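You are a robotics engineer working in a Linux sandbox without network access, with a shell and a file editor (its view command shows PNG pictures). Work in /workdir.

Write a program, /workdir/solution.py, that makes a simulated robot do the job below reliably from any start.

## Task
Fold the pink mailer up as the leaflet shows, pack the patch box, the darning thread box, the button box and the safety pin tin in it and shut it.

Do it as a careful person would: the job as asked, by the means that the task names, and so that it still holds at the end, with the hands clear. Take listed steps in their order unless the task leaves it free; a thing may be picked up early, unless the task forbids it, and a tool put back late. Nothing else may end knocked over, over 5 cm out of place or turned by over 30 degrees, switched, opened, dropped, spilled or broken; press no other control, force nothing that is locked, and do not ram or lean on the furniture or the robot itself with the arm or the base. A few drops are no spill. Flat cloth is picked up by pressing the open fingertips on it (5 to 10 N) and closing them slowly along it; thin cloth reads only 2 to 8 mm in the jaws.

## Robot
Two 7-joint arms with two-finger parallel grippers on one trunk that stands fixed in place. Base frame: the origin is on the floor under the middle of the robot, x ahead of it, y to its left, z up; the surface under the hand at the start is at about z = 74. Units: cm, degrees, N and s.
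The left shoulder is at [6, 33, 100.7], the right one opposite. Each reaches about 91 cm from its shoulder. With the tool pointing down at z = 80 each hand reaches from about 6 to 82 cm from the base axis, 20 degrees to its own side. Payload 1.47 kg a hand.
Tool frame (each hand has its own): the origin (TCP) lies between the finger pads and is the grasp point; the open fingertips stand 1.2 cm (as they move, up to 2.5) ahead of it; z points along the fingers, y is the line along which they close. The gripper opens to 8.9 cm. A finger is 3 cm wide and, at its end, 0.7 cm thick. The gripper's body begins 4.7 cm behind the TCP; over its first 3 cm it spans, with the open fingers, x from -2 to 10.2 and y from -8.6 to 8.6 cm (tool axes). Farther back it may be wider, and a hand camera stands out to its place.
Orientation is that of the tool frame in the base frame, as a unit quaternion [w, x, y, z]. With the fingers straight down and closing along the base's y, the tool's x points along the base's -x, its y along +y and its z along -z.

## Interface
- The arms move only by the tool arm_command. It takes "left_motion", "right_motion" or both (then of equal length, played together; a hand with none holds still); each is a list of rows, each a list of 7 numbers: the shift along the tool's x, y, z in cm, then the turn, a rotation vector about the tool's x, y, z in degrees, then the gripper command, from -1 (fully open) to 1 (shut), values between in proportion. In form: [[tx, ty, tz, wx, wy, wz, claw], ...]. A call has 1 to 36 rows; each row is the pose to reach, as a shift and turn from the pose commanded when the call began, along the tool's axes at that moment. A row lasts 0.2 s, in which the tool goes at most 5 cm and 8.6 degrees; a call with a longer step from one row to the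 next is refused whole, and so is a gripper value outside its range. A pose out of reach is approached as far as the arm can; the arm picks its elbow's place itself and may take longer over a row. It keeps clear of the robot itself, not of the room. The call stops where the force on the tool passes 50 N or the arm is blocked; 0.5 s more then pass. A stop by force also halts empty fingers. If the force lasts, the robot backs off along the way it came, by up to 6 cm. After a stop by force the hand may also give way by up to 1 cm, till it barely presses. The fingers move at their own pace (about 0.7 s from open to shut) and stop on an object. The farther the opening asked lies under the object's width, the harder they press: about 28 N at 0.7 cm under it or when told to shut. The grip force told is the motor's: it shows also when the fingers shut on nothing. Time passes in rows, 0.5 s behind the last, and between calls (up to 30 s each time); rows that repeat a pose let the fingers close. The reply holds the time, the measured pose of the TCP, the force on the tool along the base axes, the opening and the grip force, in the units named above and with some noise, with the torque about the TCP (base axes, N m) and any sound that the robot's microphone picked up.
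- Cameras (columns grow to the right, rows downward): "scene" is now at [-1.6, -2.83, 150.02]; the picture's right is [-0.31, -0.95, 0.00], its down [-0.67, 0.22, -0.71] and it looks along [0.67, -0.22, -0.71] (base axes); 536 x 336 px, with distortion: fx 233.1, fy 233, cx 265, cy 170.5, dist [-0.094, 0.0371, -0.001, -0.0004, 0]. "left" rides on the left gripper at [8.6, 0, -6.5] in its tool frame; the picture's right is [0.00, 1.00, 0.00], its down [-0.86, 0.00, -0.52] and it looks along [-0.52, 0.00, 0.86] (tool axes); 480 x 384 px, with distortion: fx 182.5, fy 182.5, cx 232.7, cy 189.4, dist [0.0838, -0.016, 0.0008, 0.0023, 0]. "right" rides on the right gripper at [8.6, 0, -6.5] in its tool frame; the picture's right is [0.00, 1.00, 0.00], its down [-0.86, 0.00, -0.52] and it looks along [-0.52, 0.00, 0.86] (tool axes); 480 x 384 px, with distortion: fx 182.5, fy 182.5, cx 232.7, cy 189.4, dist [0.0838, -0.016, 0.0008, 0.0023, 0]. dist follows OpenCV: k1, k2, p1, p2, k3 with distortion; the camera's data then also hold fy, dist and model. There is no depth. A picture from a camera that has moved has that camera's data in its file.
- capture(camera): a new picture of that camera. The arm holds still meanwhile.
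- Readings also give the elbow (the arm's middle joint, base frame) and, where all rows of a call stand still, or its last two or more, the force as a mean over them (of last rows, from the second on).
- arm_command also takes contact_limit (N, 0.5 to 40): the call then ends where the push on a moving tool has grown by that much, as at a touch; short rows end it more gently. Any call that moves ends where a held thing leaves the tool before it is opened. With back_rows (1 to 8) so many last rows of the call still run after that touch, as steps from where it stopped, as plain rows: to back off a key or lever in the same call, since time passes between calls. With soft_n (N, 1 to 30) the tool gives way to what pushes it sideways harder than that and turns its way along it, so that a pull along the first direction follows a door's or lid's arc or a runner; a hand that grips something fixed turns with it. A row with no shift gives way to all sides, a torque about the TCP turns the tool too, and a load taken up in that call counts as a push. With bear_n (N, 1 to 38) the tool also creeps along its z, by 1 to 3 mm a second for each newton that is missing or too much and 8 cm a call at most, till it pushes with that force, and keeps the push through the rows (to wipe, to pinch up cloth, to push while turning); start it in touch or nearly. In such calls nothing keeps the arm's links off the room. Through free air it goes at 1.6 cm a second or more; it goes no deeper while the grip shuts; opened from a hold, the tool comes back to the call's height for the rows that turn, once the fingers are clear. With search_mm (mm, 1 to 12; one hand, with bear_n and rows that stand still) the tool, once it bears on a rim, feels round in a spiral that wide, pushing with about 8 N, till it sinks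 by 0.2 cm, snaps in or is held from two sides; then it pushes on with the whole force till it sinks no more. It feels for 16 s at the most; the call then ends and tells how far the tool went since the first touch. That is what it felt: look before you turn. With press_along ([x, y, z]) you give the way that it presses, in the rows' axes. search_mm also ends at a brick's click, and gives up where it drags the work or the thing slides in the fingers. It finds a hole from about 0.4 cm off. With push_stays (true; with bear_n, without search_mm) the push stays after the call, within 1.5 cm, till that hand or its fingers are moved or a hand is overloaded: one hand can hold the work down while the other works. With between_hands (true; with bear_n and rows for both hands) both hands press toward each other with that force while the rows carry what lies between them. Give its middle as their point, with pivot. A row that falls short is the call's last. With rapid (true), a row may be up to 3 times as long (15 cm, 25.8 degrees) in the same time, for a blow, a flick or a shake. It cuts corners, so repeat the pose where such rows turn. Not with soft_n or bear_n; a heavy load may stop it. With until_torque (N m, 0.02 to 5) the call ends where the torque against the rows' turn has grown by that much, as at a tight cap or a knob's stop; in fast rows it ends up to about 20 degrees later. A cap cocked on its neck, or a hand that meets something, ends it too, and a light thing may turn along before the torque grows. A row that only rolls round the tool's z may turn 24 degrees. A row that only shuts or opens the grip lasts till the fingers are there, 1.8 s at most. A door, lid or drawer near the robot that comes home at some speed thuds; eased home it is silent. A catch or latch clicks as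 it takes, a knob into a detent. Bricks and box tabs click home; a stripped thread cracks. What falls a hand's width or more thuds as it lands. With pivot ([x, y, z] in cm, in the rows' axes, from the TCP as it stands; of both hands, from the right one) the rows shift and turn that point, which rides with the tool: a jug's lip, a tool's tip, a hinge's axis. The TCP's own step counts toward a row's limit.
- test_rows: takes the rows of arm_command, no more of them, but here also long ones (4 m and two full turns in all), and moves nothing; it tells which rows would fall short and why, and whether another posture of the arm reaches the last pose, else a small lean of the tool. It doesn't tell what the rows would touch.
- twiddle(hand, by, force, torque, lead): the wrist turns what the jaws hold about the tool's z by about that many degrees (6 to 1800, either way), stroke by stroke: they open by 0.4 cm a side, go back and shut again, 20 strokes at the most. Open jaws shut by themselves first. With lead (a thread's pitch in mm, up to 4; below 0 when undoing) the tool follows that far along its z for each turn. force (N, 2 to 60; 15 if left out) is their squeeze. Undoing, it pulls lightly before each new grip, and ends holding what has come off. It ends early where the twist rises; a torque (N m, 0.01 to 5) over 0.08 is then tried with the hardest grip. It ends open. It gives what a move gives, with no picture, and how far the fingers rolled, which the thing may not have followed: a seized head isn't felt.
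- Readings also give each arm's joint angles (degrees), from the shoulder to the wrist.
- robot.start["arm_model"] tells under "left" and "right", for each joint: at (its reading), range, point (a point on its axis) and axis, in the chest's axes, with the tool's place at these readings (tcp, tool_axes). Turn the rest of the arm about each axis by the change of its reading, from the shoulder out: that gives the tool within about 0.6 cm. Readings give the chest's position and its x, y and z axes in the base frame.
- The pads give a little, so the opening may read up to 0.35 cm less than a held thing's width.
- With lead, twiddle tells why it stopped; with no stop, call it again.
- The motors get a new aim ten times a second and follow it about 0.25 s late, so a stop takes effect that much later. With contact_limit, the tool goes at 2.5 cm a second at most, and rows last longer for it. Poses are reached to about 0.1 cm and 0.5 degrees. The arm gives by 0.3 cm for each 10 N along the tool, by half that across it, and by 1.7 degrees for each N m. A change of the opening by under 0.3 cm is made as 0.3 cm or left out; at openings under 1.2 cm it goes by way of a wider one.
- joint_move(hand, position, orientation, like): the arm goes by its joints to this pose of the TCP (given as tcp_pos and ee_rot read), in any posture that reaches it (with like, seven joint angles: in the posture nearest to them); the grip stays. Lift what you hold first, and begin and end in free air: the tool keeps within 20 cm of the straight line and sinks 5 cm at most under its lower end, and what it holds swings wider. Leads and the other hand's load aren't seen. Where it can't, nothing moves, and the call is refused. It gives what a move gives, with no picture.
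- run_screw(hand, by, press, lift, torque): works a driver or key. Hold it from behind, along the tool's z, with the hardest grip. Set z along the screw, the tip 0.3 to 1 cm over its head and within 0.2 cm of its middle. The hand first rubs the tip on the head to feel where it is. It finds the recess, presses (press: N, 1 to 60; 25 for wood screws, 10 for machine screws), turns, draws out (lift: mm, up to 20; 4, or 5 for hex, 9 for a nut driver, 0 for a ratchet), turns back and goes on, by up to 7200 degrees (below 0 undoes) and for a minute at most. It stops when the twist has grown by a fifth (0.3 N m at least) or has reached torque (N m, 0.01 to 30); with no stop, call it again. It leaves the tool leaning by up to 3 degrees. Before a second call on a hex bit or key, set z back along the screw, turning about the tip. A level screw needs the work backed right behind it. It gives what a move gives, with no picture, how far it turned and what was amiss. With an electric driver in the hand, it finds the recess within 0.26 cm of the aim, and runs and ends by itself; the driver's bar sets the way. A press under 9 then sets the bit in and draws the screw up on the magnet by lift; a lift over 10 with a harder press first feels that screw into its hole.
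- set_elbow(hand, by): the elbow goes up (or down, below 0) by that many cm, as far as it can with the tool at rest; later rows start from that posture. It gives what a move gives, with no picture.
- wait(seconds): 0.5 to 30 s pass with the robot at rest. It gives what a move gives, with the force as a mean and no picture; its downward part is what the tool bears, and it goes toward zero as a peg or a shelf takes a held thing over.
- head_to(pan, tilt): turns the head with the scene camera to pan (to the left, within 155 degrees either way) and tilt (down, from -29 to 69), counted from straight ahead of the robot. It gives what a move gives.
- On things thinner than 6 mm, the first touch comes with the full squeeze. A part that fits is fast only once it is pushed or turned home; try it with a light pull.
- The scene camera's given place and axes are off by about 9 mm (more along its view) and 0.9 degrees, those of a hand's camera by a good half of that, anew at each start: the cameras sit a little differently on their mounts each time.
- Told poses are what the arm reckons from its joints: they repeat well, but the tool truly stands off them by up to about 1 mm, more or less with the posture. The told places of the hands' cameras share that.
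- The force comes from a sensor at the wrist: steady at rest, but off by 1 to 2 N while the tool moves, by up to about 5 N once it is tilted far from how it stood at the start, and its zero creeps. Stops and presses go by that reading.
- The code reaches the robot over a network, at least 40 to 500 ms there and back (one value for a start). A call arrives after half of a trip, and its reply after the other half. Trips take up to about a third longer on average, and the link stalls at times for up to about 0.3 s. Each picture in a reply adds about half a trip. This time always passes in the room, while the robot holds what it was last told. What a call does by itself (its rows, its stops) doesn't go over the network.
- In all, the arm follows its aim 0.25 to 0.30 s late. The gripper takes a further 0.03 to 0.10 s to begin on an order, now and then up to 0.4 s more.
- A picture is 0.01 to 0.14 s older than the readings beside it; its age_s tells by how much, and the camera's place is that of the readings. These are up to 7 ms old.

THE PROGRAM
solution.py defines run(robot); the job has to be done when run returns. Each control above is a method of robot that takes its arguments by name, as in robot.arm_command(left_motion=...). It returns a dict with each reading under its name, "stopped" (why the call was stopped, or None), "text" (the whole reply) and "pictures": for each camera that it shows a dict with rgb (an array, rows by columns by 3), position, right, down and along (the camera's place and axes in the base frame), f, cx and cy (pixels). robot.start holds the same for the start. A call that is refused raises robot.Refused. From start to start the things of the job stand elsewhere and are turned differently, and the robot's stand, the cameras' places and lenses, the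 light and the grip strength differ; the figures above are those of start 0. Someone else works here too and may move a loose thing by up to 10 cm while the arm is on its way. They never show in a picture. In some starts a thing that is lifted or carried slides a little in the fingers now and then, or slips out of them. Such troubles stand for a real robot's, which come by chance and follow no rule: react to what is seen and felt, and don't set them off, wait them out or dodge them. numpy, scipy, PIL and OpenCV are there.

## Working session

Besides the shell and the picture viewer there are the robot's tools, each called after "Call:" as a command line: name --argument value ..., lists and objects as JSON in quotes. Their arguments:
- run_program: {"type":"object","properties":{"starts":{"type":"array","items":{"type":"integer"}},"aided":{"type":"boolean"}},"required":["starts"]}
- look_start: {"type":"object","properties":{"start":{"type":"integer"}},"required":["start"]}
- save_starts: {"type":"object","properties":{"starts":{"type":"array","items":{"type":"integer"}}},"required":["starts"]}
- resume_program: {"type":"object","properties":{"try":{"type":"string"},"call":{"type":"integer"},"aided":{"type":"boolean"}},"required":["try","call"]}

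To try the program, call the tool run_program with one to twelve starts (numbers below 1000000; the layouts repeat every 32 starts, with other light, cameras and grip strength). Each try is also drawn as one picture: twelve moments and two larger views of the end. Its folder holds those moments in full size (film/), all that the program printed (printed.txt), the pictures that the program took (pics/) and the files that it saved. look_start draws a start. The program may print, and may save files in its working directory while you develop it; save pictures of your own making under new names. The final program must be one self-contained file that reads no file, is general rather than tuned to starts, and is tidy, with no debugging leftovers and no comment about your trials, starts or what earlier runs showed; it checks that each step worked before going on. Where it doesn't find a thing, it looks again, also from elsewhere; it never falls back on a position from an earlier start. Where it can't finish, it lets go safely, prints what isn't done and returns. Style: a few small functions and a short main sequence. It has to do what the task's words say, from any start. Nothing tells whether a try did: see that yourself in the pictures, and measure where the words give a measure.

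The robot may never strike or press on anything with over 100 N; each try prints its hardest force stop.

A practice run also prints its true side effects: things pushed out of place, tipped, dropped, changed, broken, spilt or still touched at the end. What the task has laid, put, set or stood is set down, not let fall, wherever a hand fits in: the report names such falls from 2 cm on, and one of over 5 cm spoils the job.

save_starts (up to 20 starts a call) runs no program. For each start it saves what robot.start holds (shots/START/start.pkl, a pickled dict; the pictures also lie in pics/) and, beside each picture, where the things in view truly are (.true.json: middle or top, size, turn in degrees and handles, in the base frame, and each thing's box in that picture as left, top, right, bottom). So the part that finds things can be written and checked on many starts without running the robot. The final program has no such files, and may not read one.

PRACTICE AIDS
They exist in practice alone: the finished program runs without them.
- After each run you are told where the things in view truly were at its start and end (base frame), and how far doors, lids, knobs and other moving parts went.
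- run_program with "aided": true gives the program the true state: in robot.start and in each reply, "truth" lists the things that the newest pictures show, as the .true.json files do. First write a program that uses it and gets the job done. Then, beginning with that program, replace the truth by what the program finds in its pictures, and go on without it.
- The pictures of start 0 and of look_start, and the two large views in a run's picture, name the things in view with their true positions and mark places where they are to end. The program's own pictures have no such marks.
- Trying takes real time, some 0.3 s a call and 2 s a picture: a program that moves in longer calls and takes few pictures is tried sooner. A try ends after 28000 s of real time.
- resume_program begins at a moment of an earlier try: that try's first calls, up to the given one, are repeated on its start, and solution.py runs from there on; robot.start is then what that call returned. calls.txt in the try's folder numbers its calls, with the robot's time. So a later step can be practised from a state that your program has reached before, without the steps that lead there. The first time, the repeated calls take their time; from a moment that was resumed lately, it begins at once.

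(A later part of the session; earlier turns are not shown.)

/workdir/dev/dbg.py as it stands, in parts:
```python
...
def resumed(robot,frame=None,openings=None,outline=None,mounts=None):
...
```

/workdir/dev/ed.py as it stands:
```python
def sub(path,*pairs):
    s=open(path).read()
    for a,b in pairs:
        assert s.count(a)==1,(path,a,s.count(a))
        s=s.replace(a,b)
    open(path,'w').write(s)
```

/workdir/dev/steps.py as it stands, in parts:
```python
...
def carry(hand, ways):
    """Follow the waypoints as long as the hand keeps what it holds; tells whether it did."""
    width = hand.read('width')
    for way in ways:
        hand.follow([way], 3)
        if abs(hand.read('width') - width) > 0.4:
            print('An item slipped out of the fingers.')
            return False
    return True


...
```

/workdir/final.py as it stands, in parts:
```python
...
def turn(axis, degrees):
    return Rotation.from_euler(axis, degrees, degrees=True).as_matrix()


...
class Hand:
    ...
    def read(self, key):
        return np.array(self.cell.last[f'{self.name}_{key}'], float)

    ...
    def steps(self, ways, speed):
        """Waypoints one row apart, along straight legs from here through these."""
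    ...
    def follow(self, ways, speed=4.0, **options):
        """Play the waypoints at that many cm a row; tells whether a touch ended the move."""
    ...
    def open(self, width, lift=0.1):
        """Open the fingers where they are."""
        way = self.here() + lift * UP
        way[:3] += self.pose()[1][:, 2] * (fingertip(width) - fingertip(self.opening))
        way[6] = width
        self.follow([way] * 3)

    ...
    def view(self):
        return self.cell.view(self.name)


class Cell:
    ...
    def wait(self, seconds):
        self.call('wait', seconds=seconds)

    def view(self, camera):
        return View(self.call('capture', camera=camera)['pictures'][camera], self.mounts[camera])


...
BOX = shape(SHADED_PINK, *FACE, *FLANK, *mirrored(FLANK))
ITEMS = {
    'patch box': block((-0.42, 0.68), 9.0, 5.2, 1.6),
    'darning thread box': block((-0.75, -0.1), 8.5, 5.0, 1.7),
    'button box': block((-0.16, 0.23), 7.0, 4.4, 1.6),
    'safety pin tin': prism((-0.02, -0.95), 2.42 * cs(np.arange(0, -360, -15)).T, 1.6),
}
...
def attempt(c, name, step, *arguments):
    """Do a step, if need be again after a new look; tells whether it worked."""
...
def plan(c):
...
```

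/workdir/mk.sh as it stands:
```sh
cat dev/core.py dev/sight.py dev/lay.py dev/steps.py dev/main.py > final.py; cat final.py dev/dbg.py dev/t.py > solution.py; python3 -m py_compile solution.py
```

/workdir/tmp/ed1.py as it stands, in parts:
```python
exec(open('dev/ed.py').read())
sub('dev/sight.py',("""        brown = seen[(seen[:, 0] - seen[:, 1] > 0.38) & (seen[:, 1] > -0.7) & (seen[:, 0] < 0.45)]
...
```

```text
truly, at the start (base frame, cm): pink mailer middle [46.8, -1.0, 74.1], turned -95.0 degrees; patch box middle [59.3, 31.0, 74.8], turned 140.0 degrees; pink mailer inside top [47.2, -1.1, 74.3], turned -95.0 degrees; darning thread box middle [43.5, -33.8, 74.8], turned -55.0 degrees; button box middle [47.7, 31.1, 74.8], turned 89.0 degrees; safety pin tin middle [54.9, -31.3, 74.8], turned -40.0 degrees; pink mailer right outer wall middle [45.7, -14.2, 74.1], turned to -0.0 degrees (shut 90.0, open 0.0); pink mailer right wall top middle [45.4, -18.4, 74.1], turned to 0.0 degrees (shut 90.0, open 0.0); pink mailer left inner wall middle [48.6, 20.4, 74.1], turned to 0.0 degrees (shut 90.0, open 0.0); pink mailer left wall top middle [48.2, 16.3, 74.1], turned to 0.0 degrees (shut 90.0, open 0.0); pink mailer left front ear middle [38.9, 10.9, 74.1], turned to -0.0 degrees (shut 90.0, open 0.0); pink mailer right front ear middle [37.0, -11.5, 74.1], turned to -0.0 degrees (shut 90.0, open 0.0); pink mailer right inner wall middle [45.0, -22.4, 74.1], turned to 0.0 degrees (shut 90.0, open 0.0); pink mailer left outer wall middle [47.9, 12.1, 74.1], turned to -0.0 degrees (shut 90.0, open 0.0); pink mailer right back ear middle [54.7, -13.0, 74.1], turned to 0.0 degrees (shut 90.0, open 0.0); pink mailer front wall middle [37.9, -0.3, 74.1], turned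 to -0.0 degrees (shut 90.0, open 0.0)
truly, at the end (base frame, cm): pink mailer right wall top middle [45.6, -11.1, 81.9], turned to 86.7 degrees (shut 90.0, open 0.0); pink mailer left wall top middle [46.1, 6.9, 81.9], turned to 85.8 degrees (shut 90.0, open 0.0); pink mailer right outer wall middle [45.6, -11.4, 78.0], turned to 89.7 degrees (shut 90.0, open 0.0); pink mailer right lid wing middle [45.9, -10.2, 78.8], turned to 92.2 degrees (shut 90.0, open 0.0); pink mailer right inner wall middle [45.6, -10.7, 78.1], turned to 92.7 degrees (shut 90.0, open 0.0); pink mailer left outer wall middle [46.1, 7.3, 78.0], turned to 89.7 degrees (shut 90.0, open 0.0); pink mailer left lid wing middle [46.4, 6.0, 78.8], turned to 92.4 degrees (shut 90.0, open 0.0); pink mailer left inner wall middle [46.1, 6.6, 78.1], turned to 93.6 degrees (shut 90.0, open 0.0); pink mailer lid middle [45.9, -2.1, 81.6], turned to 91.4 degrees (shut 90.0, open 0.0); pink mailer front wall middle [40.7, -1.9, 78.0], turned to 89.3 degrees (shut 90.0, open 0.0); pink mailer tuck flap middle [41.0, -1.9, 77.9], turned to 88.3 degrees (shut 90.0, open 0.0); pink mailer back wall middle [50.9, -2.2, 78.0], turned to 91.0 degrees (shut 90.0, open 0.0)
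truly, parts that move: pink mailer right outer wall turns from 90 (shut) to 0 (open) degrees: -0 at the start, -0 to 90.3 on the way, 89.7 at the end; pink mailer right wall top turns from 90 (shut) to 0 (open) degrees: 0 at the start, -0.9 to 98.1 on the way, 86.7 at the end; pink mailer left inner wall turns from 90 (shut) to 0 (open) degrees: 0 at the start, 0 to 108.7 on the way, 93.6 at the end; pink mailer left wall top turns from 90 (shut) to 0 (open) degrees: 0 at the start, 0 to 97.6 on the way, 85.8 at the end; pink mailer left front ear turns from 90 (shut) to 0 (open) degrees: -0 at the start, -24.3 to 150.2 on the way, 89.5 at the end; pink mailer right front ear turns from 90 (shut) to 0 (open) degrees: -0 at the start, -24.3 to 152.7 on the way, 89.5 at the end; pink mailer right inner wall turns from 90 (shut) to 0 (open) degrees: 0 at the start, 0 to 109.5 on the way, 92.7 at the end; pink mailer left outer wall turns from 90 (shut) to 0 (open) degrees: -0 at the start, -0 to 90.3 on the way, 89.7 at the end
The mailer is folded, packed and shut.

start 1030: the program ran to its end; ended at 931 s after 416 calls; force stops 0; side effects: none; picture: runs/079_start1030/film.png
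truly, at the start (base frame, cm): pink mailer middle [51.8, -10.0, 74.1], turned -90.0 degrees; patch box middle [62.0, 20.5, 74.8], turned 78.0 degrees; pink mailer inside top [52.2, -10.0, 74.3], turned -90.0 degrees; darning thread box middle [51.5, -51.9, 74.8], turned 149.0 degrees; button box middle [51.7, 23.3, 74.8], turned 98.0 degrees; safety pin tin middle [62.6, -38.9, 74.8], turned 93.0 degrees; pink mailer left front ear middle [42.9, 1.3, 74.1], turned to -0.0 degrees (shut 90.0, open 0.0); pink mailer left wall top middle [51.8, 7.4, 74.1], turned to 0.0 degrees (shut 90.0, open 0.0); pink mailer left outer wall middle [51.8, 3.2, 74.1], turned to -0.0 degrees (shut 90.0, open 0.0); pink mailer left inner wall middle [51.8, 11.5, 74.1], turned to 0.0 degrees (shut 90.0, open 0.0); pink mailer left back ear middle [60.6, 1.3, 74.1], turned to 0.0 degrees (shut 90.0, open 0.0); pink mailer front wall middle [42.8, -10.0, 74.1], turned to -0.0 degrees (shut 90.0, open 0.0); pink mailer back wall middle [60.8, -10.0, 74.1], turned to -0.0 degrees (shut 90.0, open 0.0); pink mailer right front ear middle [43.0, -21.3, 74.1], turned to -0.0 degrees (shut 90.0, open 0.0); pink mailer left lid wing middle [69.5, 1.1, 74.1], turned to 0.0 degrees (shut 90.0, open 0.0); pink mailer right outer wall middle [51.8, -23.2, 74.1], turned to -0.0 degrees (shut 90.0, open 0.0)
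truly, at the end (base frame, cm): pink mailer right wall top middle [46.9, -20.3, 81.9], turned to 89.6 degrees (shut 90.0, open 0.0); pink mailer left wall top middle [46.5, -2.3, 81.9], turned to 86.2 degrees (shut 90.0, open 0.0); pink mailer right outer wall middle [46.9, -20.6, 78.0], turned to 89.7 degrees (shut 90.0, open 0.0); pink mailer right lid wing middle [47.1, -19.4, 78.8], turned to 91.9 degrees (shut 90.0, open 0.0); pink mailer right inner wall middle [46.9, -19.9, 78.1], turned to 89.8 degrees (shut 90.0, open 0.0); pink mailer left outer wall middle [46.5, -1.9, 78.0], turned to 89.7 degrees (shut 90.0, open 0.0); pink mailer left lid wing middle [46.8, -3.2, 78.8], turned to 93.3 degrees (shut 90.0, open 0.0); pink mailer left inner wall middle [46.5, -2.6, 78.1], turned to 93.2 degrees (shut 90.0, open 0.0); pink mailer lid middle [46.7, -11.3, 81.6], turned to 91.5 degrees (shut 90.0, open 0.0); pink mailer front wall middle [41.5, -11.4, 78.0], turned to 89.3 degrees (shut 90.0, open 0.0); pink mailer tuck flap middle [41.8, -11.4, 77.9], turned to 88.2 degrees (shut 90.0, open 0.0); pink mailer back wall middle [51.8, -11.2, 78.0], turned to 91.0 degrees (shut 90.0, open 0.0)
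truly, parts that move: pink mailer left front ear turns from 90 (shut) to 0 (open) degrees: -0 at the start, -27.8 to 149.1 on the way, 89.5 at the end; pink mailer left wall top turns from 90 (shut) to 0 (open) degrees: 0 at the start, 0 to 95 on the way, 86.2 at the end; pink mailer left outer wall turns from 90 (shut) to 0 (open) degrees: -0 at the start, -0 to 90.3 on the way, 89.7 at the end; pink mailer left inner wall turns from 90 (shut) to 0 (open) degrees: 0 at the start, 0 to 110.1 on the way, 93.2 at the end; pink mailer left back ear turns from 90 (shut) to 0 (open) degrees: 0 at the start, -69.7 to 145.9 on the way, 89.5 at the end; pink mailer front wall turns from 90 (shut) to 0 (open) degrees: -0 at the start, -0.1 to 148.5 on the way, 89.3 at the end; pink mailer back wall turns from 90 (shut) to 0 (open) degrees: -0 at the start, -0 to 160.2 on the way, 91 at the end; pink mailer right front ear turns from 90 (shut) to 0 (open) degrees: -0 at the start, -27.8 to 152.6 on the way, 89.5 at the end
The mailer is folded, packed and shut.

start 1031: the program ran to its end; ended at 890 s after 442 calls; force stops 0; side effects: none; picture: runs/079_start1031/film.png
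truly, at the start (base frame, cm): pink mailer middle [56.8, 2.1, 74.1], turned -89.0 degrees; patch box middle [67.0, 30.9, 74.8], turned 92.0 degrees; pink mailer inside top [57.2, 2.1, 74.3], turned -89.0 degrees; darning thread box middle [57.6, -36.7, 74.8], turned 86.0 degrees; button box middle [55.1, 35.6, 74.8], turned 15.0 degrees; safety pin tin middle [68.9, -39.7, 74.8], turned 98.0 degrees; pink mailer left front ear middle [47.8, 13.3, 74.1], turned to -0.0 degrees (shut 90.0, open 0.0); pink mailer right front ear middle [48.0, -9.3, 74.1], turned to -0.0 degrees (shut 90.0, open 0.0); pink mailer right inner wall middle [57.0, -19.4, 74.1], turned to 0.0 degrees (shut 90.0, open 0.0); pink mailer right wall top middle [56.9, -15.3, 74.1], turned to 0.0 degrees (shut 90.0, open 0.0); pink mailer left outer wall middle [56.6, 15.3, 74.1], turned to -0.0 degrees (shut 90.0, open 0.0); pink mailer left wall top middle [56.6, 19.5, 74.1], turned to 0.0 degrees (shut 90.0, open 0.0); pink mailer right outer wall middle [56.9, -11.1, 74.1], turned to -0.0 degrees (shut 90.0, open 0.0); pink mailer left inner wall middle [56.5, 23.6, 74.1], turned to 0.0 degrees (shut 90.0, open 0.0); pink mailer front wall middle [47.8, 2.0, 74.1], turned to -0.0 degrees (shut 90.0, open 0.0); pink mailer left back ear middle [65.5, 13.5, 74.1], turned to 0.0 degrees (shut 90.0, open 0.0)
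truly, at the end (base frame, cm): pink mailer right wall top middle [51.0, -11.8, 81.9], turned to 88.2 degrees (shut 90.0, open 0.0); pink mailer left wall top middle [51.4, 6.3, 81.9], turned to 87.5 degrees (shut 90.0, open 0.0); pink mailer right outer wall middle [51.0, -12.1, 78.0], turned to 89.7 degrees (shut 90.0, open 0.0); pink mailer right lid wing middle [51.3, -10.9, 78.8], turned to 90.9 degrees (shut 90.0, open 0.0); pink mailer left outer wall middle [51.4, 6.6, 78.0], turned to 89.7 degrees (shut 90.0, open 0.0); pink mailer left lid wing middle [51.7, 5.3, 78.8], turned to 92.6 degrees (shut 90.0, open 0.0); pink mailer left inner wall middle [51.4, 5.9, 78.1], turned to 91.9 degrees (shut 90.0, open 0.0); pink mailer lid middle [51.2, -2.8, 81.6], turned to 91.5 degrees (shut 90.0, open 0.0); pink mailer front wall middle [46.0, -2.6, 78.0], turned to 89.3 degrees (shut 90.0, open 0.0); pink mailer tuck flap middle [46.3, -2.7, 77.9], turned to 88.2 degrees (shut 90.0, open 0.0); pink mailer back wall middle [56.3, -2.9, 78.0], turned to 91.0 degrees (shut 90.0, open 0.0)
truly, parts that move: pink mailer left front ear turns from 90 (shut) to 0 (open) degrees: -0 at the start, -25.8 to 148.4 on the way, 89.5 at the end; pink mailer right front ear turns from 90 (shut) to 0 (open) degrees: -0 at the start, -25.8 to 150.8 on the way, 89.5 at the end; pink mailer right inner wall turns from 90 (shut) to 0 (open) degrees: 0 at the start, 0 to 109.6 on the way, 91.3 at the end; pink mailer right wall top turns from 90 (shut) to 0 (open) degrees: 0 at the start, -0.9 to 98 on the way, 88.2 at the end; pink mailer left outer wall turns from 90 (shut) to 0 (open) degrees: -0 at the start, -0 to 90.3 on the way, 89.7 at the end; pink mailer left wall top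 turns from 90 (shut) to 0 (open) degrees: 0 at the start, 0 to 97.1 on the way, 87.5 at the end; pink mailer right outer wall turns from 90 (shut) to 0 (open) degrees: -0 at the start, -0 to 90.3 on the way, 89.7 at the end; pink mailer left inner wall turns from 90 (shut) to 0 (open) degrees: 0 at the start, 0 to 110.7 on the way, 91.9 at the end
An item slipped out of the fingers.
Trouble trying to pack the darning thread box: it is not in the box.
The mailer is folded, packed and shut.
```

```bash
cd /workdir; cp final.py solution.py; python3 dev/sum.py 079 | grep -v "^latch\|^show\|^==  *[0-9]* shut the lid True$" | cut -c1-120 | grep -v "pink \[" | head -50; grep -n -B12 -A3 "FAIL" runs/079_start1019/log.txt | cut -c1-130
```

```text
===== 079_start1019 calls 437 R elbow -36.52 124 park<locate
  see#59 pink NONE locate<look
  FAIL#196 the side wall is not between the fingers
===== 079_start1020 calls 521 R elbow -36.4 226 park<locate
  !338 carry<pack heard: thud | stopped in row 23 (right hand): the held thing left the tool
  FAIL#346 it is not in the box
  see#393 butt NONE pick_up<pack
===== 079_start1022 calls 422 R elbow -38.61 393 park<locate
===== 079_start1023 calls 416 R elbow -36.91 17 survey<lay_square
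===== 079_start1024 calls 448 R elbow -36.9 186 park<locate
  !237 carry<pack heard: thud | stopped in row 22 (left hand): the held thing left the tool
  FAIL#245 it is not in the box
===== 079_start1025 calls 534 R elbow -36.01 21 survey<lay_square
  !296 carry<pack stopped in row 5 (left hand): the held thing left the tool
  FAIL#304 it is not in the box
  !355 carry<pack stopped in row 5 (right hand): the held thing left the tool
  FAIL#363 it is not in the box
  see#441 safe [ 64.2 -33.5 214.6] err[-0.07  0.52  0.  ] share 0.64 pick_up<pack
===== 079_start1026 calls 400 R elbow -35.79 116 park<locate
===== 079_start1027 calls 455 R elbow -38.21 229 showing<showing
  !276 carry<pack heard: thud | stopped in row 6 (right hand): the held thing left the tool
  FAIL#284 it is not in the box
===== 079_start1028 calls 458 R elbow -36.4 150 park<locate
  see#310 butt NONE pick_up<pack
  see#312 butt NONE pick_up<pack
  see#314 butt NONE pick_up<pack
===== 079_start1029 calls 415 R elbow -36.31 122 park<locate
===== 079_start1030 calls 416 R elbow -38.22 211 park<locate
===== 079_start1031 calls 442 R elbow -37.9 143 fold_ear<fold_ears
  !263 carry<pack heard: thud | stopped in row 9 (right hand): the held thing left the tool
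  FAIL#271 it is not in the box
200-#185 fold_side R[ -1.  -27.2   3.3] F[-0.2  0.4  0.2]  dM[-0.3  1.1 -0.1] tilt1
201-#186 fold_side R[ -1.  -21.6   5.5] F[ 0.   0.  -0.4]  dM[-0.3  1.1 -0.1] tilt1
202-#187 fold_side L[-5.   4.2  5.5] F[-1.2  1.5  8.2] w0.28 
203-#188 press<fold_side L[-5.1  4.2  5.5] F[-1.6  0.8  7.6] w0.28 
204-#189 press<fold_side L[-5.1  4.2  5.5] F[-0.1 -0.5  6.3] w0.28 
205-#190 fold_side R[ -1.  -10.8  13.5] F[ 0.4 -0.2  0.1] 
206-#191 fold_side R[-1.  -6.8  8.2] F[-0.1  0.2  0.4] 
207-#192 latch_side<fold_side R[-0.3 -7.2  3.8] F[ 0.3 -0.2  0. ] 
208-#193 latch_side<fold_side R[-0.3 -8.5  3.8] F[-0.3 -0.1  0. ] RfE=87
209-#194 latch_side<fold_side R[-0.3 -8.8  3.7] F[0.3 0.  0. ] RfE=85
210-#195 latch_side<fold_side R[-0.3 -9.   3.7] F[ 0.7 -0.6  2. ] w0.31 RbE=90 RfE=90
211-#196 latch_side<fold_side 
212:  FAIL#196 the side wall is not between the fingers
213-#197 open<let_go L[-5.4  4.3  5.1] F[-0.6 -0.5 -0.4] 
214-#198 rise<let_go L[-5.4  4.3 19. ] F[-0.8 -0.6 -0.1] 
215-#199 park<let_go JM 
```

```bash
cd /workdir; sed -n 193,201p runs/079_start1019/log.txt | cut -c1-150; sed -n 216,232p runs/079_start1019/log.txt | cut -c1-150; grep -h -A5 "^#.* fold_side [LR]\[ *-[0-9. ]*2[67]\.[0-9] *3\." runs/079*/log.txt | grep -v "^--" | grep "27\.\|21\.\| 10\.\|-10\." | awk '{printf "%s\n",$0}' | cut -c1-110 | grep "tilt" | sed 's/.*fold_side //' | awk 'NR%2==1' | cut -c1-100 | head -30
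```

```text
>> 178 fold and latch the right side | frame=[46.56, 0.47, -6.92] mounts=[[0.07, -0.01, -0.28, -0.43, -0.1, 0.03], [-0.3, 0.18, -0.62, 0.15, 0.13, -0.
#179 pinch_front<fold_side L[-5.7  4.3 14. ] F[-0.9 -0.8 -0.1] 
#180 pinch_front<fold_side L[-5.   4.3  5. ] F[-1.  -0.9 -0.6] 
#181 pinch_front<fold_side L[-5.2  4.3  5.1] F[-0.9 -0.7 -0.1] w0.28 
#182 press<pinch_front L[-5.2  4.3  5.1] F[-2.8 -0.2  6.6] w0.31 
#183 press<pinch_front L[-5.2  4.3  5.1] F[-0.1  0.2  6.8] w0.28 
#184 fold_side L[-5.4  5.3  5.6] F[-0.6 -1.4  1.5] w0.28 l=0 dM[-0.3  1.1 -0.1] tilt1
#185 fold_side R[ -1.  -27.2   3.3] F[-0.2  0.4  0.2]  dM[-0.3  1.1 -0.1] tilt1
#186 fold_side R[ -1.  -21.6   5.5] F[ 0.   0.  -0.4]  dM[-0.3  1.1 -0.1] tilt1
#200 open<let_go R[-0.3 -9.   3.7] F[ 0.1 -0.2  0. ] RbE=86 RfE=84
#201 rise<let_go R[-0.3 -9.  19. ] F[ 0.2 -0.1 -0.2] 
#202 park<let_go JM 
  see#204 pink [46.5  0.5 -7.3] err[ 0.    0.02 -0.29] share 0.71 locate<look
#205 pinch_front<fold_side L[-5.7  4.3 14. ] F[-1.  -0.7 -0.5] 
#206 pinch_front<fold_side L[-5.1  4.3  5. ] F[-0.6 -0.5 -0.5] 
#207 pinch_front<fold_side L[-5.1  4.3  5. ] F[-1.3 -0.5  0.2] w0.28 
#208 press<pinch_front L[-5.1  4.3  5. ] F[-3.3  0.4  7.8] w0.31 
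#209 press<pinch_front L[-5.1  4.3  5. ] F[-1.4 -0.7  8.4] w0.28 
#210 fold_side L[-5.2  5.4  5.9] F[-0.5 -2.2  6.4] w0.28  dM[-0.   0.2 -0.7] tilt11
#211 fold_side R[ -1.1 -27.2   3.2] F[ 0.2 -0.2  0.1]  dM[-0.   0.2 -0.7] tilt11
#212 fold_side R[ -1.  -21.7   5.5] F[ 0.   0.  -0.6] RWt=4 RiW=4 RoW=8 dM[-0.   0.3 -0.7] tilt11
#213 fold_side L[-5.1  4.3  5. ] F[-1.1  0.7  5.5] w0.28 RWt=8 RiW=7 RoW=26
#214 press<fold_side L[-5.1  4.3  5. ] F[-1.7  0.4  6.6] w0.28 
#215 press<fold_side L[-5.2  4.3  5. ] F[-0.7  0.4  7.7] w0.28 
#216 fold_side R[ -1.  -10.8  13.4] F[ 0.4 -0.7  0.1] RWt=6 RiW=5 RoW=86
#217 fold_side R[-1.1 -6.8  8.3] F[0.1 0.  0.9] RWt=82 RbE=89 RfE=89 RiW=12 RoW=88
L[-1.1 27.3  3.3] F[-0.7 -0.7  0.5]  dM[-0.1 -0.1  0. ] tilt11
L[-1.  27.2  3.3] F[0.3 0.8 0.7]  dM[ 0.  -0.1 -0.2] tilt11
L[-1.1 27.1  3.3] F[ 0.4 -0.1  0.6]  dM[-0.1 -0.2  0.6] tilt11
L[-1.1 27.2  3.3] F[ 1.1 -0.4 -1.3]  dM[-0.  -0.4  0.2] tilt11
L[-0.9 27.2  3.3] F[-0.3 -0.4 -0.6]  dM[0.1 0.  0.3] tilt11
L[-1.  27.1  3.3] F[-0.2 -0.  -0.1]  dM[ 0.2 -0.4 -0.5] tilt11
L[-1.  10.9 13.5] F[-0.3  0.5 -0.1] LWt=6 LfE=89 LiW=5 LoW=84 bW=85 dM[ 0.3 -0.4 -0.5] tilt0
L[-1.  21.6  5.5] F[ 0.5  0.7 -1.3] LWt=5 LiW=4 LoW=8 dM[ 0.1 -0.3 -0.2] tilt11
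L[-1.  21.6  5.5] F[-0.2 -0.4  0.1] LWt=4 LiW=4 LoW=8 dM[-0.  -0.2 -0.2] tilt11
L[-1.  21.6  5.4] F[-0.2  0.3  0. ] LWt=5 LiW=4 LoW=8 dM[-0.  -0.4 -0.2] tilt10
L[-1.  27.2  3.3] F[-0.7 -0.7  0.5]  dM[ 0.1 -0.2 -0.1] tilt11
L[-0.9 27.2  3.3] F[0.7 0.3 0.2]  dM[-0.  -0.2  0.8] tilt11
L[-1.1 27.2  3.3] F[ 0.5 -0.1  0.4]  dM[-0.2 -0.  -0.1] tilt11
```

```bash
cd /workdir; grep "see#.*butt" runs/079_start1028/log.txt | cut -c1-100; python3 dev/vi.py 079_start1028:butt:310 079_start1028:butt:312 079_start1020:butt:393
```

```text
  see#303 butt [49.6 39.9  9.6] err[-0.04  0.01  0.6 ] share 0.70 find_item<pack
  see#306 butt [49.6 39.9  9.6] err[-0.05 -0.    0.6 ] share 0.79 pick_up<pack
  see#308 butt [49.6 39.9  9.6] err[ 0.04 -0.01  0.6 ] share 0.83 pick_up<pack
  see#310 butt NONE pick_up<pack
  see#312 butt NONE pick_up<pack
  see#314 butt NONE pick_up<pack
  see#325 butt [41.2 44.5  7.2] err[-0.01  0.05  0.25] share 0.69 find_item<pack
  see#328 butt [41.2 44.6  7. ] err[0.03 0.12 0.  ] share 0.85 pick_up<pack
  see#330 butt [ 41.3  44.6 187.2] err[0.07 0.07 0.25] share 0.87 pick_up<pack
  see#332 butt [ 41.3  44.5 187. ] err[0.07 0.01 0.  ] share 0.82 pick_up<pack
079_start1028:butt:310 true likeness [0.30481347] along [0.04 0.53 0.83] col [-0.11  0.13 -0.93] tinted 0.48
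079_start1028:butt:312 true likeness [0.45475699] along [0.06 0.65 0.81] col [-0.11  0.15  0.35] tinted 0.68
079_start1020:butt:393 true likeness [0.20464428] along [0.19 0.57 0.74] col [-0.09  0.13  0.1 ] tinted 0.35
```

View /workdir/tmp/m.png

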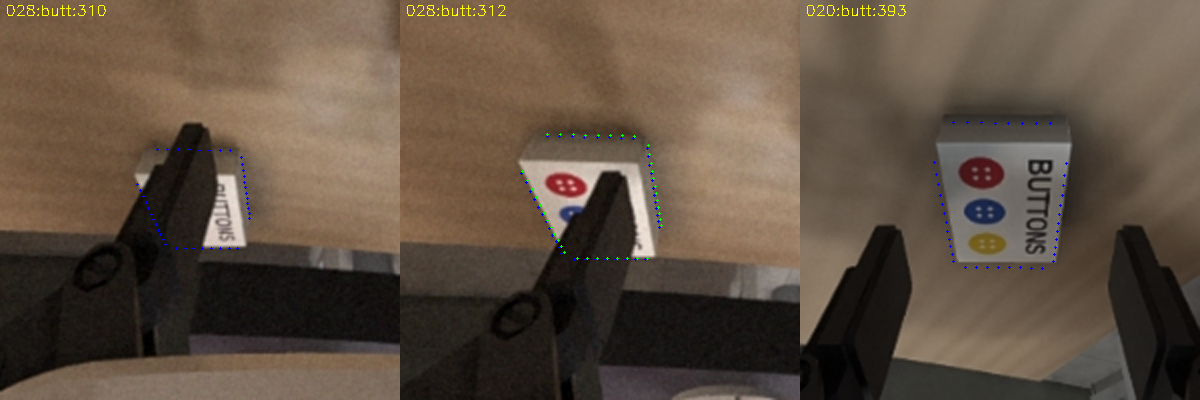

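```bash
cd /workdir; python3 - <<'EOF'
exec(open('dev/ed.py').read())
sub('dev/steps.py',("        hand.follow([way], 3)\n","        hand.follow([way])\n"))
EOF
grep ">> .* pack the patch" runs/079_start1026/log.txt
cat > dev/t_drop.py <<'EOF'
# practice only: let go of chosen items over the box; DROPS = {item number: y}
_carry=carry
def carry(hand, ways):
    c=hand.cell; k=list(ITEMS).index(c.item)
    if k not in DROPS: return _carry(hand, ways)
    y=DROPS.pop(k); _carry(hand, ways[:2])
    hand.follow([ways[1]+(ways[2]-ways[1])*(21-y)/21]); hand.open(hand.read('width')+0.8,0); c.wait(1)
    state(c,f'dropped {k} at {y}'); return False
def state(c,tag):
    Q=turn('z',c.frame[2]); c.view('scene')
    print(tag,[(t['name'][:4],(Q.T@(t['centre']-np.array([*c.frame[:2],74]))).round(1).tolist(),round(t['yaw']-c.frame[2])%180,t['tilt']) for t in c.last['truth'] if t['name'] in ITEMS and abs(t['centre'][1]-c.frame[1])<25])
def run(robot):
    c=resumed(robot,None,None,BOX,MOUNTS); todo=plan(c)[9:]
    while todo and attempt(c,*todo[0]):
        if todo.pop(0)[0].endswith('tin'): state(c,'packed')
    print('left:',[t[0] for t in todo][:1])
EOF
M=$(grep ">> .* pack the patch" runs/079_start1026/log.txt | sed 's/.*mounts=//'); echo "MOUNTS=$M" >> dev/t_drop.py
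cat > dev/drop.sh <<'EOF'
(cat dev/t_drop.py; echo "DROPS=$1") > dev/t.py; sh mk.sh
EOF
sh dev/drop.sh "{0:4.5}"
```

```text
>> 200 pack the patch box | frame=[48.22, 0.09, -1.93] mounts=[[0.47, 0.14, -0.8, -0.24, 0.72, 0.03], [0.54, -0.32, 0.2, -0.62, -0.31, 0.18]]
```

Call:
resume_program --try "079_start1026" --call 200 --aided true

```text
start 1026: the program ran to its end; ended at 892 s after 268 calls; force stops 0; side effects: none; picture: runs/080_start1026/film.png
truly, at the start (base frame, cm): pink mailer middle [46.8, 0.0, 74.1], turned -90.0 degrees; patch box middle [52.3, 34.4, 74.8], turned 44.0 degrees; pink mailer inside top [47.2, 0.0, 74.3], turned -90.0 degrees; darning thread box middle [45.9, -35.9, 74.8], turned -141.0 degrees; button box middle [41.7, 39.8, 74.8], turned 61.0 degrees; safety pin tin middle [55.7, -36.3, 74.8], turned -67.0 degrees; pink mailer right wall top middle [46.8, -17.4, 74.1], turned to 0.0 degrees (shut 90.0, open 0.0); pink mailer right inner wall middle [46.8, -21.5, 74.1], turned to 0.0 degrees (shut 90.0, open 0.0); pink mailer right outer wall middle [46.8, -13.2, 74.1], turned to -0.0 degrees (shut 90.0, open 0.0); pink mailer right front ear middle [38.0, -11.3, 74.1], turned to -0.0 degrees (shut 90.0, open 0.0); pink mailer right back ear middle [55.7, -11.3, 74.1], turned to 0.0 degrees (shut 90.0, open 0.0); pink mailer front wall middle [37.8, 0.0, 74.1], turned to -0.0 degrees (shut 90.0, open 0.0); pink mailer left front ear middle [37.9, 11.3, 74.1], turned to -0.0 degrees (shut 90.0, open 0.0); pink mailer back wall middle [55.8, 0.0, 74.1], turned to -0.0 degrees (shut 90.0, open 0.0); pink mailer right lid wing middle [64.5, -11.0, 74.1], turned to 0.0 degrees (shut 90.0, open 0.0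); pink mailer left outer wall middle [46.8, 13.2, 74.1], turned to -0.0 degrees (shut 90.0, open 0.0)
truly, at the end (base frame, cm): pink mailer middle [48.2, 0.1, 74.1], turned -92.0 degrees; patch box middle [48.4, 4.7, 75.1], turned -3.0 degrees; pink mailer inside top [48.6, 0.1, 74.3], turned -92.0 degrees; darning thread box middle [48.9, -0.2, 76.0], turned -3.0 degrees; button box middle [48.7, 0.0, 77.8], turned -2.0 degrees; safety pin tin middle [48.2, -5.7, 76.7], turned -5.0 degrees; pink mailer right wall top middle [47.9, -8.9, 81.9], turned to 89.6 degrees (shut 90.0, open 0.0); pink mailer left wall top middle [48.5, 9.1, 81.9], turned to 89.1 degrees (shut 90.0, open 0.0); pink mailer right lid wing middle [53.2, -11.1, 86.7], turned to 0.1 degrees (shut 90.0, open 0.0); pink mailer left lid wing middle [53.9, 10.9, 86.7], turned to -0.2 degrees (shut 90.0, open 0.0); pink mailer right outer wall middle [47.9, -9.3, 78.0], turned to 89.6 degrees (shut 90.0, open 0.0); pink mailer left outer wall middle [48.5, 9.4, 78.0], turned to 89.6 degrees (shut 90.0, open 0.0); pink mailer right inner wall middle [47.9, -8.5, 78.1], turned to 89.9 degrees (shut 90.0, open 0.0); pink mailer left inner wall middle [48.5, 8.7, 78.1], turned to 90.4 degrees (shut 90.0, open 0.0); pink mailer right back ear middle [50.8, -9.0, 77.9], turned to 89.5 degrees (shut 90.0, open 0.0); pink mailer left back ear middle [51.4, 9.0, 77.9], turned to 89.5 degrees (shut 90.0, open 0.0)
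truly, parts that move: pink mailer right wall top turns from 90 (shut) to 0 (open) degrees: 0 at the start, -0.9 to 97.9 on the way, 89.6 at the end; pink mailer right inner wall turns from 90 (shut) to 0 (open) degrees: 0 at the start, 0 to 109.3 on the way, 89.9 at the end; pink mailer right outer wall turns from 90 (shut) to 0 (open) degrees: -0 at the start, -0 to 90.3 on the way, 89.6 at the end; pink mailer right front ear turns from 90 (shut) to 0 (open) degrees: -0 at the start, -27.8 to 150.4 on the way, 89.5 at the end; pink mailer right back ear turns from 90 (shut) to 0 (open) degrees: 0 at the start, -69.3 to 146.1 on the way, 89.5 at the end; pink mailer front wall turns from 90 (shut) to 0 (open) degrees: -0 at the start, -0 to 148.6 on the way, 90 at the end; pink mailer left front ear turns from 90 (shut) to 0 (open) degrees: -0 at the start, -27.8 to 151.9 on the way, 89.5 at the end; pink mailer back wall turns from 90 (shut) to 0 (open) degrees: -0 at the start, -0 to 160.2 on the way, 89.3 at the end
dropped 0 at 4.5 [('patc', [0.0, 4.5, 1.1], 179, 0)]
Trouble trying to pack the safety pin tin: it is not in the box.
Trouble trying to pack the safety pin tin: it is not in sight.
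Trouble trying to pack the safety pin tin: it is not in sight.
Trouble trying to pack the safety pin tin: it is not in sight.
Trouble trying to pack the safety pin tin: it is not in sight.
Trouble trying to pack the safety pin tin: it is not in sight.
left: ['pack the safety pin tin']
```

```bash
cd /workdir; sh dev/drop.sh "{0:11,1:7}"
```

```text
(no output)
```

Call:
resume_program --try "079_start1026" --call 200 --aided true

```text
start 1026: the program ran to its end; ended at 971 s after 257 calls; force stops 0; side effects: none; picture: runs/081_start1026/film.png
truly, at the start (base frame, cm): pink mailer middle [46.8, 0.0, 74.1], turned -90.0 degrees; patch box middle [52.3, 34.4, 74.8], turned 44.0 degrees; pink mailer inside top [47.2, 0.0, 74.3], turned -90.0 degrees; darning thread box middle [45.9, -35.9, 74.8], turned -141.0 degrees; button box middle [41.7, 39.8, 74.8], turned 61.0 degrees; safety pin tin middle [55.7, -36.3, 74.8], turned -67.0 degrees; pink mailer right wall top middle [46.8, -17.4, 74.1], turned to 0.0 degrees (shut 90.0, open 0.0); pink mailer right inner wall middle [46.8, -21.5, 74.1], turned to 0.0 degrees (shut 90.0, open 0.0); pink mailer right outer wall middle [46.8, -13.2, 74.1], turned to -0.0 degrees (shut 90.0, open 0.0); pink mailer right front ear middle [38.0, -11.3, 74.1], turned to -0.0 degrees (shut 90.0, open 0.0); pink mailer right back ear middle [55.7, -11.3, 74.1], turned to 0.0 degrees (shut 90.0, open 0.0); pink mailer front wall middle [37.8, 0.0, 74.1], turned to -0.0 degrees (shut 90.0, open 0.0); pink mailer left front ear middle [37.9, 11.3, 74.1], turned to -0.0 degrees (shut 90.0, open 0.0); pink mailer back wall middle [55.8, 0.0, 74.1], turned to -0.0 degrees (shut 90.0, open 0.0); pink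 mailer right lid wing middle [64.5, -11.0, 74.1], turned to 0.0 degrees (shut 90.0, open 0.0); pink mailer left outer wall middle [46.8, 13.2, 74.1], turned to -0.0 degrees (shut 90.0, open 0.0)
truly, at the end (base frame, cm): pink mailer right wall top middle [47.9, -9.2, 81.9], turned to 89.4 degrees (shut 90.0, open 0.0); pink mailer left wall top middle [48.5, 8.9, 81.9], turned to 88.2 degrees (shut 90.0, open 0.0); pink mailer right outer wall middle [47.9, -9.5, 78.0], turned to 89.7 degrees (shut 90.0, open 0.0); pink mailer right lid wing middle [48.2, -8.3, 78.8], turned to 91.7 degrees (shut 90.0, open 0.0); pink mailer right inner wall middle [47.9, -8.8, 78.1], turned to 90.1 degrees (shut 90.0, open 0.0); pink mailer left outer wall middle [48.5, 9.2, 78.0], turned to 89.7 degrees (shut 90.0, open 0.0); pink mailer left lid wing middle [48.8, 8.0, 78.8], turned to 91.3 degrees (shut 90.0, open 0.0); pink mailer lid middle [48.2, -0.2, 81.6], turned to 91.5 degrees (shut 90.0, open 0.0); pink mailer front wall middle [43.0, 0.0, 78.0], turned to 89.3 degrees (shut 90.0, open 0.0); pink mailer tuck flap middle [43.3, 0.0, 77.9], turned to 88.2 degrees (shut 90.0, open 0.0); pink mailer back wall middle [53.3, -0.3, 78.0], turned to 91.0 degrees (shut 90.0, open 0.0)
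truly, parts that move: pink mailer right wall top turns from 90 (shut) to 0 (open) degrees: 0 at the start, 0 to 89.6 on the way, 89.4 at the end; pink mailer right inner wall turns from 90 (shut) to 0 (open) degrees: 0 at the start, 0 to 90.1 on the way, 90.1 at the end; pink mailer right outer wall turns from 90 (shut) to 0 (open) degrees: -0 at the start, -0 to 89.7 on the way, 89.7 at the end; pink mailer right front ear turns from 90 (shut) to 0 (open) degrees: -0 at the start, -0 to -0 on the way, -0 at the end; pink mailer right back ear turns from 90 (shut) to 0 (open) degrees: 0 at the start, 0 to 89.5 on the way, 89.5 at the end; pink mailer front wall turns from 90 (shut) to 0 (open) degrees: -0 at the start, -0 to 91 on the way, 89.3 at the end; pink mailer left front ear turns from 90 (shut) to 0 (open) degrees: -0 at the start, -0 to 89.5 on the way, 89.5 at the end; pink mailer back wall turns from 90 (shut) to 0 (open) degrees: -0 at the start, -0 to 91 on the way, 91 at the end
dropped 0 at 11 [('patc', [-0.6, 15.3, 0.8], 0, 180)]
Trouble trying to pack the patch box: it is not in the box.
Trouble trying to pack the patch box: there was no room for the fingers.
dropped 1 at 7 [('patc', [0.3, 0.0, 1.1], 179, 180), ('darn', [-0.2, -3.6, 2.3], 0, 150)]
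packed [('patc', [0.5, 0.0, 1.1], 179, 180), ('darn', [-0.2, -4.9, 2.0], 0, 160), ('butt', [0.5, 0.1, 2.7], 179, 0), ('safe', [0.6, 0.2, 4.3], 23, 0)]
left: []
```

```bash
cd /workdir; sh dev/drop.sh "{1:10.2,2:4}"
```

```text
(no output)
```

Call:
resume_program --try "079_start1026" --call 200 --aided true

```text
start 1026: the program ran to its end; ended at 1023 s after 287 calls; force stops 0; side effects: none; picture: runs/082_start1026/film.png
truly, at the start (base frame, cm): pink mailer middle [46.8, 0.0, 74.1], turned -90.0 degrees; patch box middle [52.3, 34.4, 74.8], turned 44.0 degrees; pink mailer inside top [47.2, 0.0, 74.3], turned -90.0 degrees; darning thread box middle [45.9, -35.9, 74.8], turned -141.0 degrees; button box middle [41.7, 39.8, 74.8], turned 61.0 degrees; safety pin tin middle [55.7, -36.3, 74.8], turned -67.0 degrees; pink mailer right wall top middle [46.8, -17.4, 74.1], turned to 0.0 degrees (shut 90.0, open 0.0); pink mailer right inner wall middle [46.8, -21.5, 74.1], turned to 0.0 degrees (shut 90.0, open 0.0); pink mailer right outer wall middle [46.8, -13.2, 74.1], turned to -0.0 degrees (shut 90.0, open 0.0); pink mailer right front ear middle [38.0, -11.3, 74.1], turned to -0.0 degrees (shut 90.0, open 0.0); pink mailer right back ear middle [55.7, -11.3, 74.1], turned to 0.0 degrees (shut 90.0, open 0.0); pink mailer front wall middle [37.8, 0.0, 74.1], turned to -0.0 degrees (shut 90.0, open 0.0); pink mailer left front ear middle [37.9, 11.3, 74.1], turned to -0.0 degrees (shut 90.0, open 0.0); pink mailer back wall middle [55.8, 0.0, 74.1], turned to -0.0 degrees (shut 90.0, open 0.0); pink mailer right lid wing middle [64.5, -11.0, 74.1], turned to 0.0 degrees (shut 90.0, open 0.0); pink mailer left outer wall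 middle [46.8, 13.2, 74.1], turned to -0.0 degrees (shut 90.0, open 0.0)
truly, at the end (base frame, cm): pink mailer right wall top middle [47.7, -8.8, 81.9], turned to 88.6 degrees (shut 90.0, open 0.0); pink mailer left wall top middle [48.2, 9.2, 81.9], turned to 88.6 degrees (shut 90.0, open 0.0); pink mailer right outer wall middle [47.7, -9.1, 78.0], turned to 89.7 degrees (shut 90.0, open 0.0); pink mailer right lid wing middle [48.0, -7.9, 78.8], turned to 92.2 degrees (shut 90.0, open 0.0); pink mailer right inner wall middle [47.7, -8.4, 78.1], turned to 90.8 degrees (shut 90.0, open 0.0); pink mailer left outer wall middle [48.2, 9.6, 78.0], turned to 89.7 degrees (shut 90.0, open 0.0); pink mailer left lid wing middle [48.5, 8.4, 78.8], turned to 90.9 degrees (shut 90.0, open 0.0); pink mailer lid middle [48.0, 0.2, 81.6], turned to 91.5 degrees (shut 90.0, open 0.0); pink mailer front wall middle [42.8, 0.4, 78.0], turned to 89.3 degrees (shut 90.0, open 0.0); pink mailer tuck flap middle [43.1, 0.4, 77.9], turned to 88.2 degrees (shut 90.0, open 0.0); pink mailer back wall middle [53.1, 0.1, 78.0], turned to 91.0 degrees (shut 90.0, open 0.0)
truly, parts that move: pink mailer right wall top turns from 90 (shut) to 0 (open) degrees: 0 at the start, 0 to 89.6 on the way, 88.6 at the end; pink mailer right inner wall turns from 90 (shut) to 0 (open) degrees: 0 at the start, 0 to 90.8 on the way, 90.8 at the end; pink mailer right outer wall turns from 90 (shut) to 0 (open) degrees: -0 at the start, -0 to 89.7 on the way, 89.7 at the end; pink mailer right front ear turns from 90 (shut) to 0 (open) degrees: -0 at the start, -0 to -0 on the way, -0 at the end; pink mailer right back ear turns from 90 (shut) to 0 (open) degrees: 0 at the start, 0 to 89.5 on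 the way, 89.5 at the end; pink mailer front wall turns from 90 (shut) to 0 (open) degrees: -0 at the start, -0 to 91 on the way, 89.3 at the end; pink mailer left front ear turns from 90 (shut) to 0 (open) degrees: -0 at the start, -0 to 89.5 on the way, 89.5 at the end; pink mailer back wall turns from 90 (shut) to 0 (open) degrees: -0 at the start, -0 to 91 on the way, 91 at the end
dropped 1 at 10.2 []
Trouble trying to pack the darning thread box: it is not in the box.
Trouble trying to pack the darning thread box: there was no room for the fingers.
An item slipped out of the fingers.
Trouble trying to pack the darning thread box: it is not in the box.
dropped 2 at 4 [('patc', [0.2, 0.1, 1.1], 1, 0), ('darn', [0.4, 0.0, 2.7], 1, 180), ('butt', [0.0, 6.9, 2.6], 0, 111)]
packed [('patc', [0.2, 0.1, 1.1], 1, 0), ('darn', [0.4, 0.0, 2.7], 1, 180), ('butt', [0.1, 6.9, 2.6], 0, 111), ('safe', [0.5, 0.1, 4.4], 23, 0)]
left: []
```

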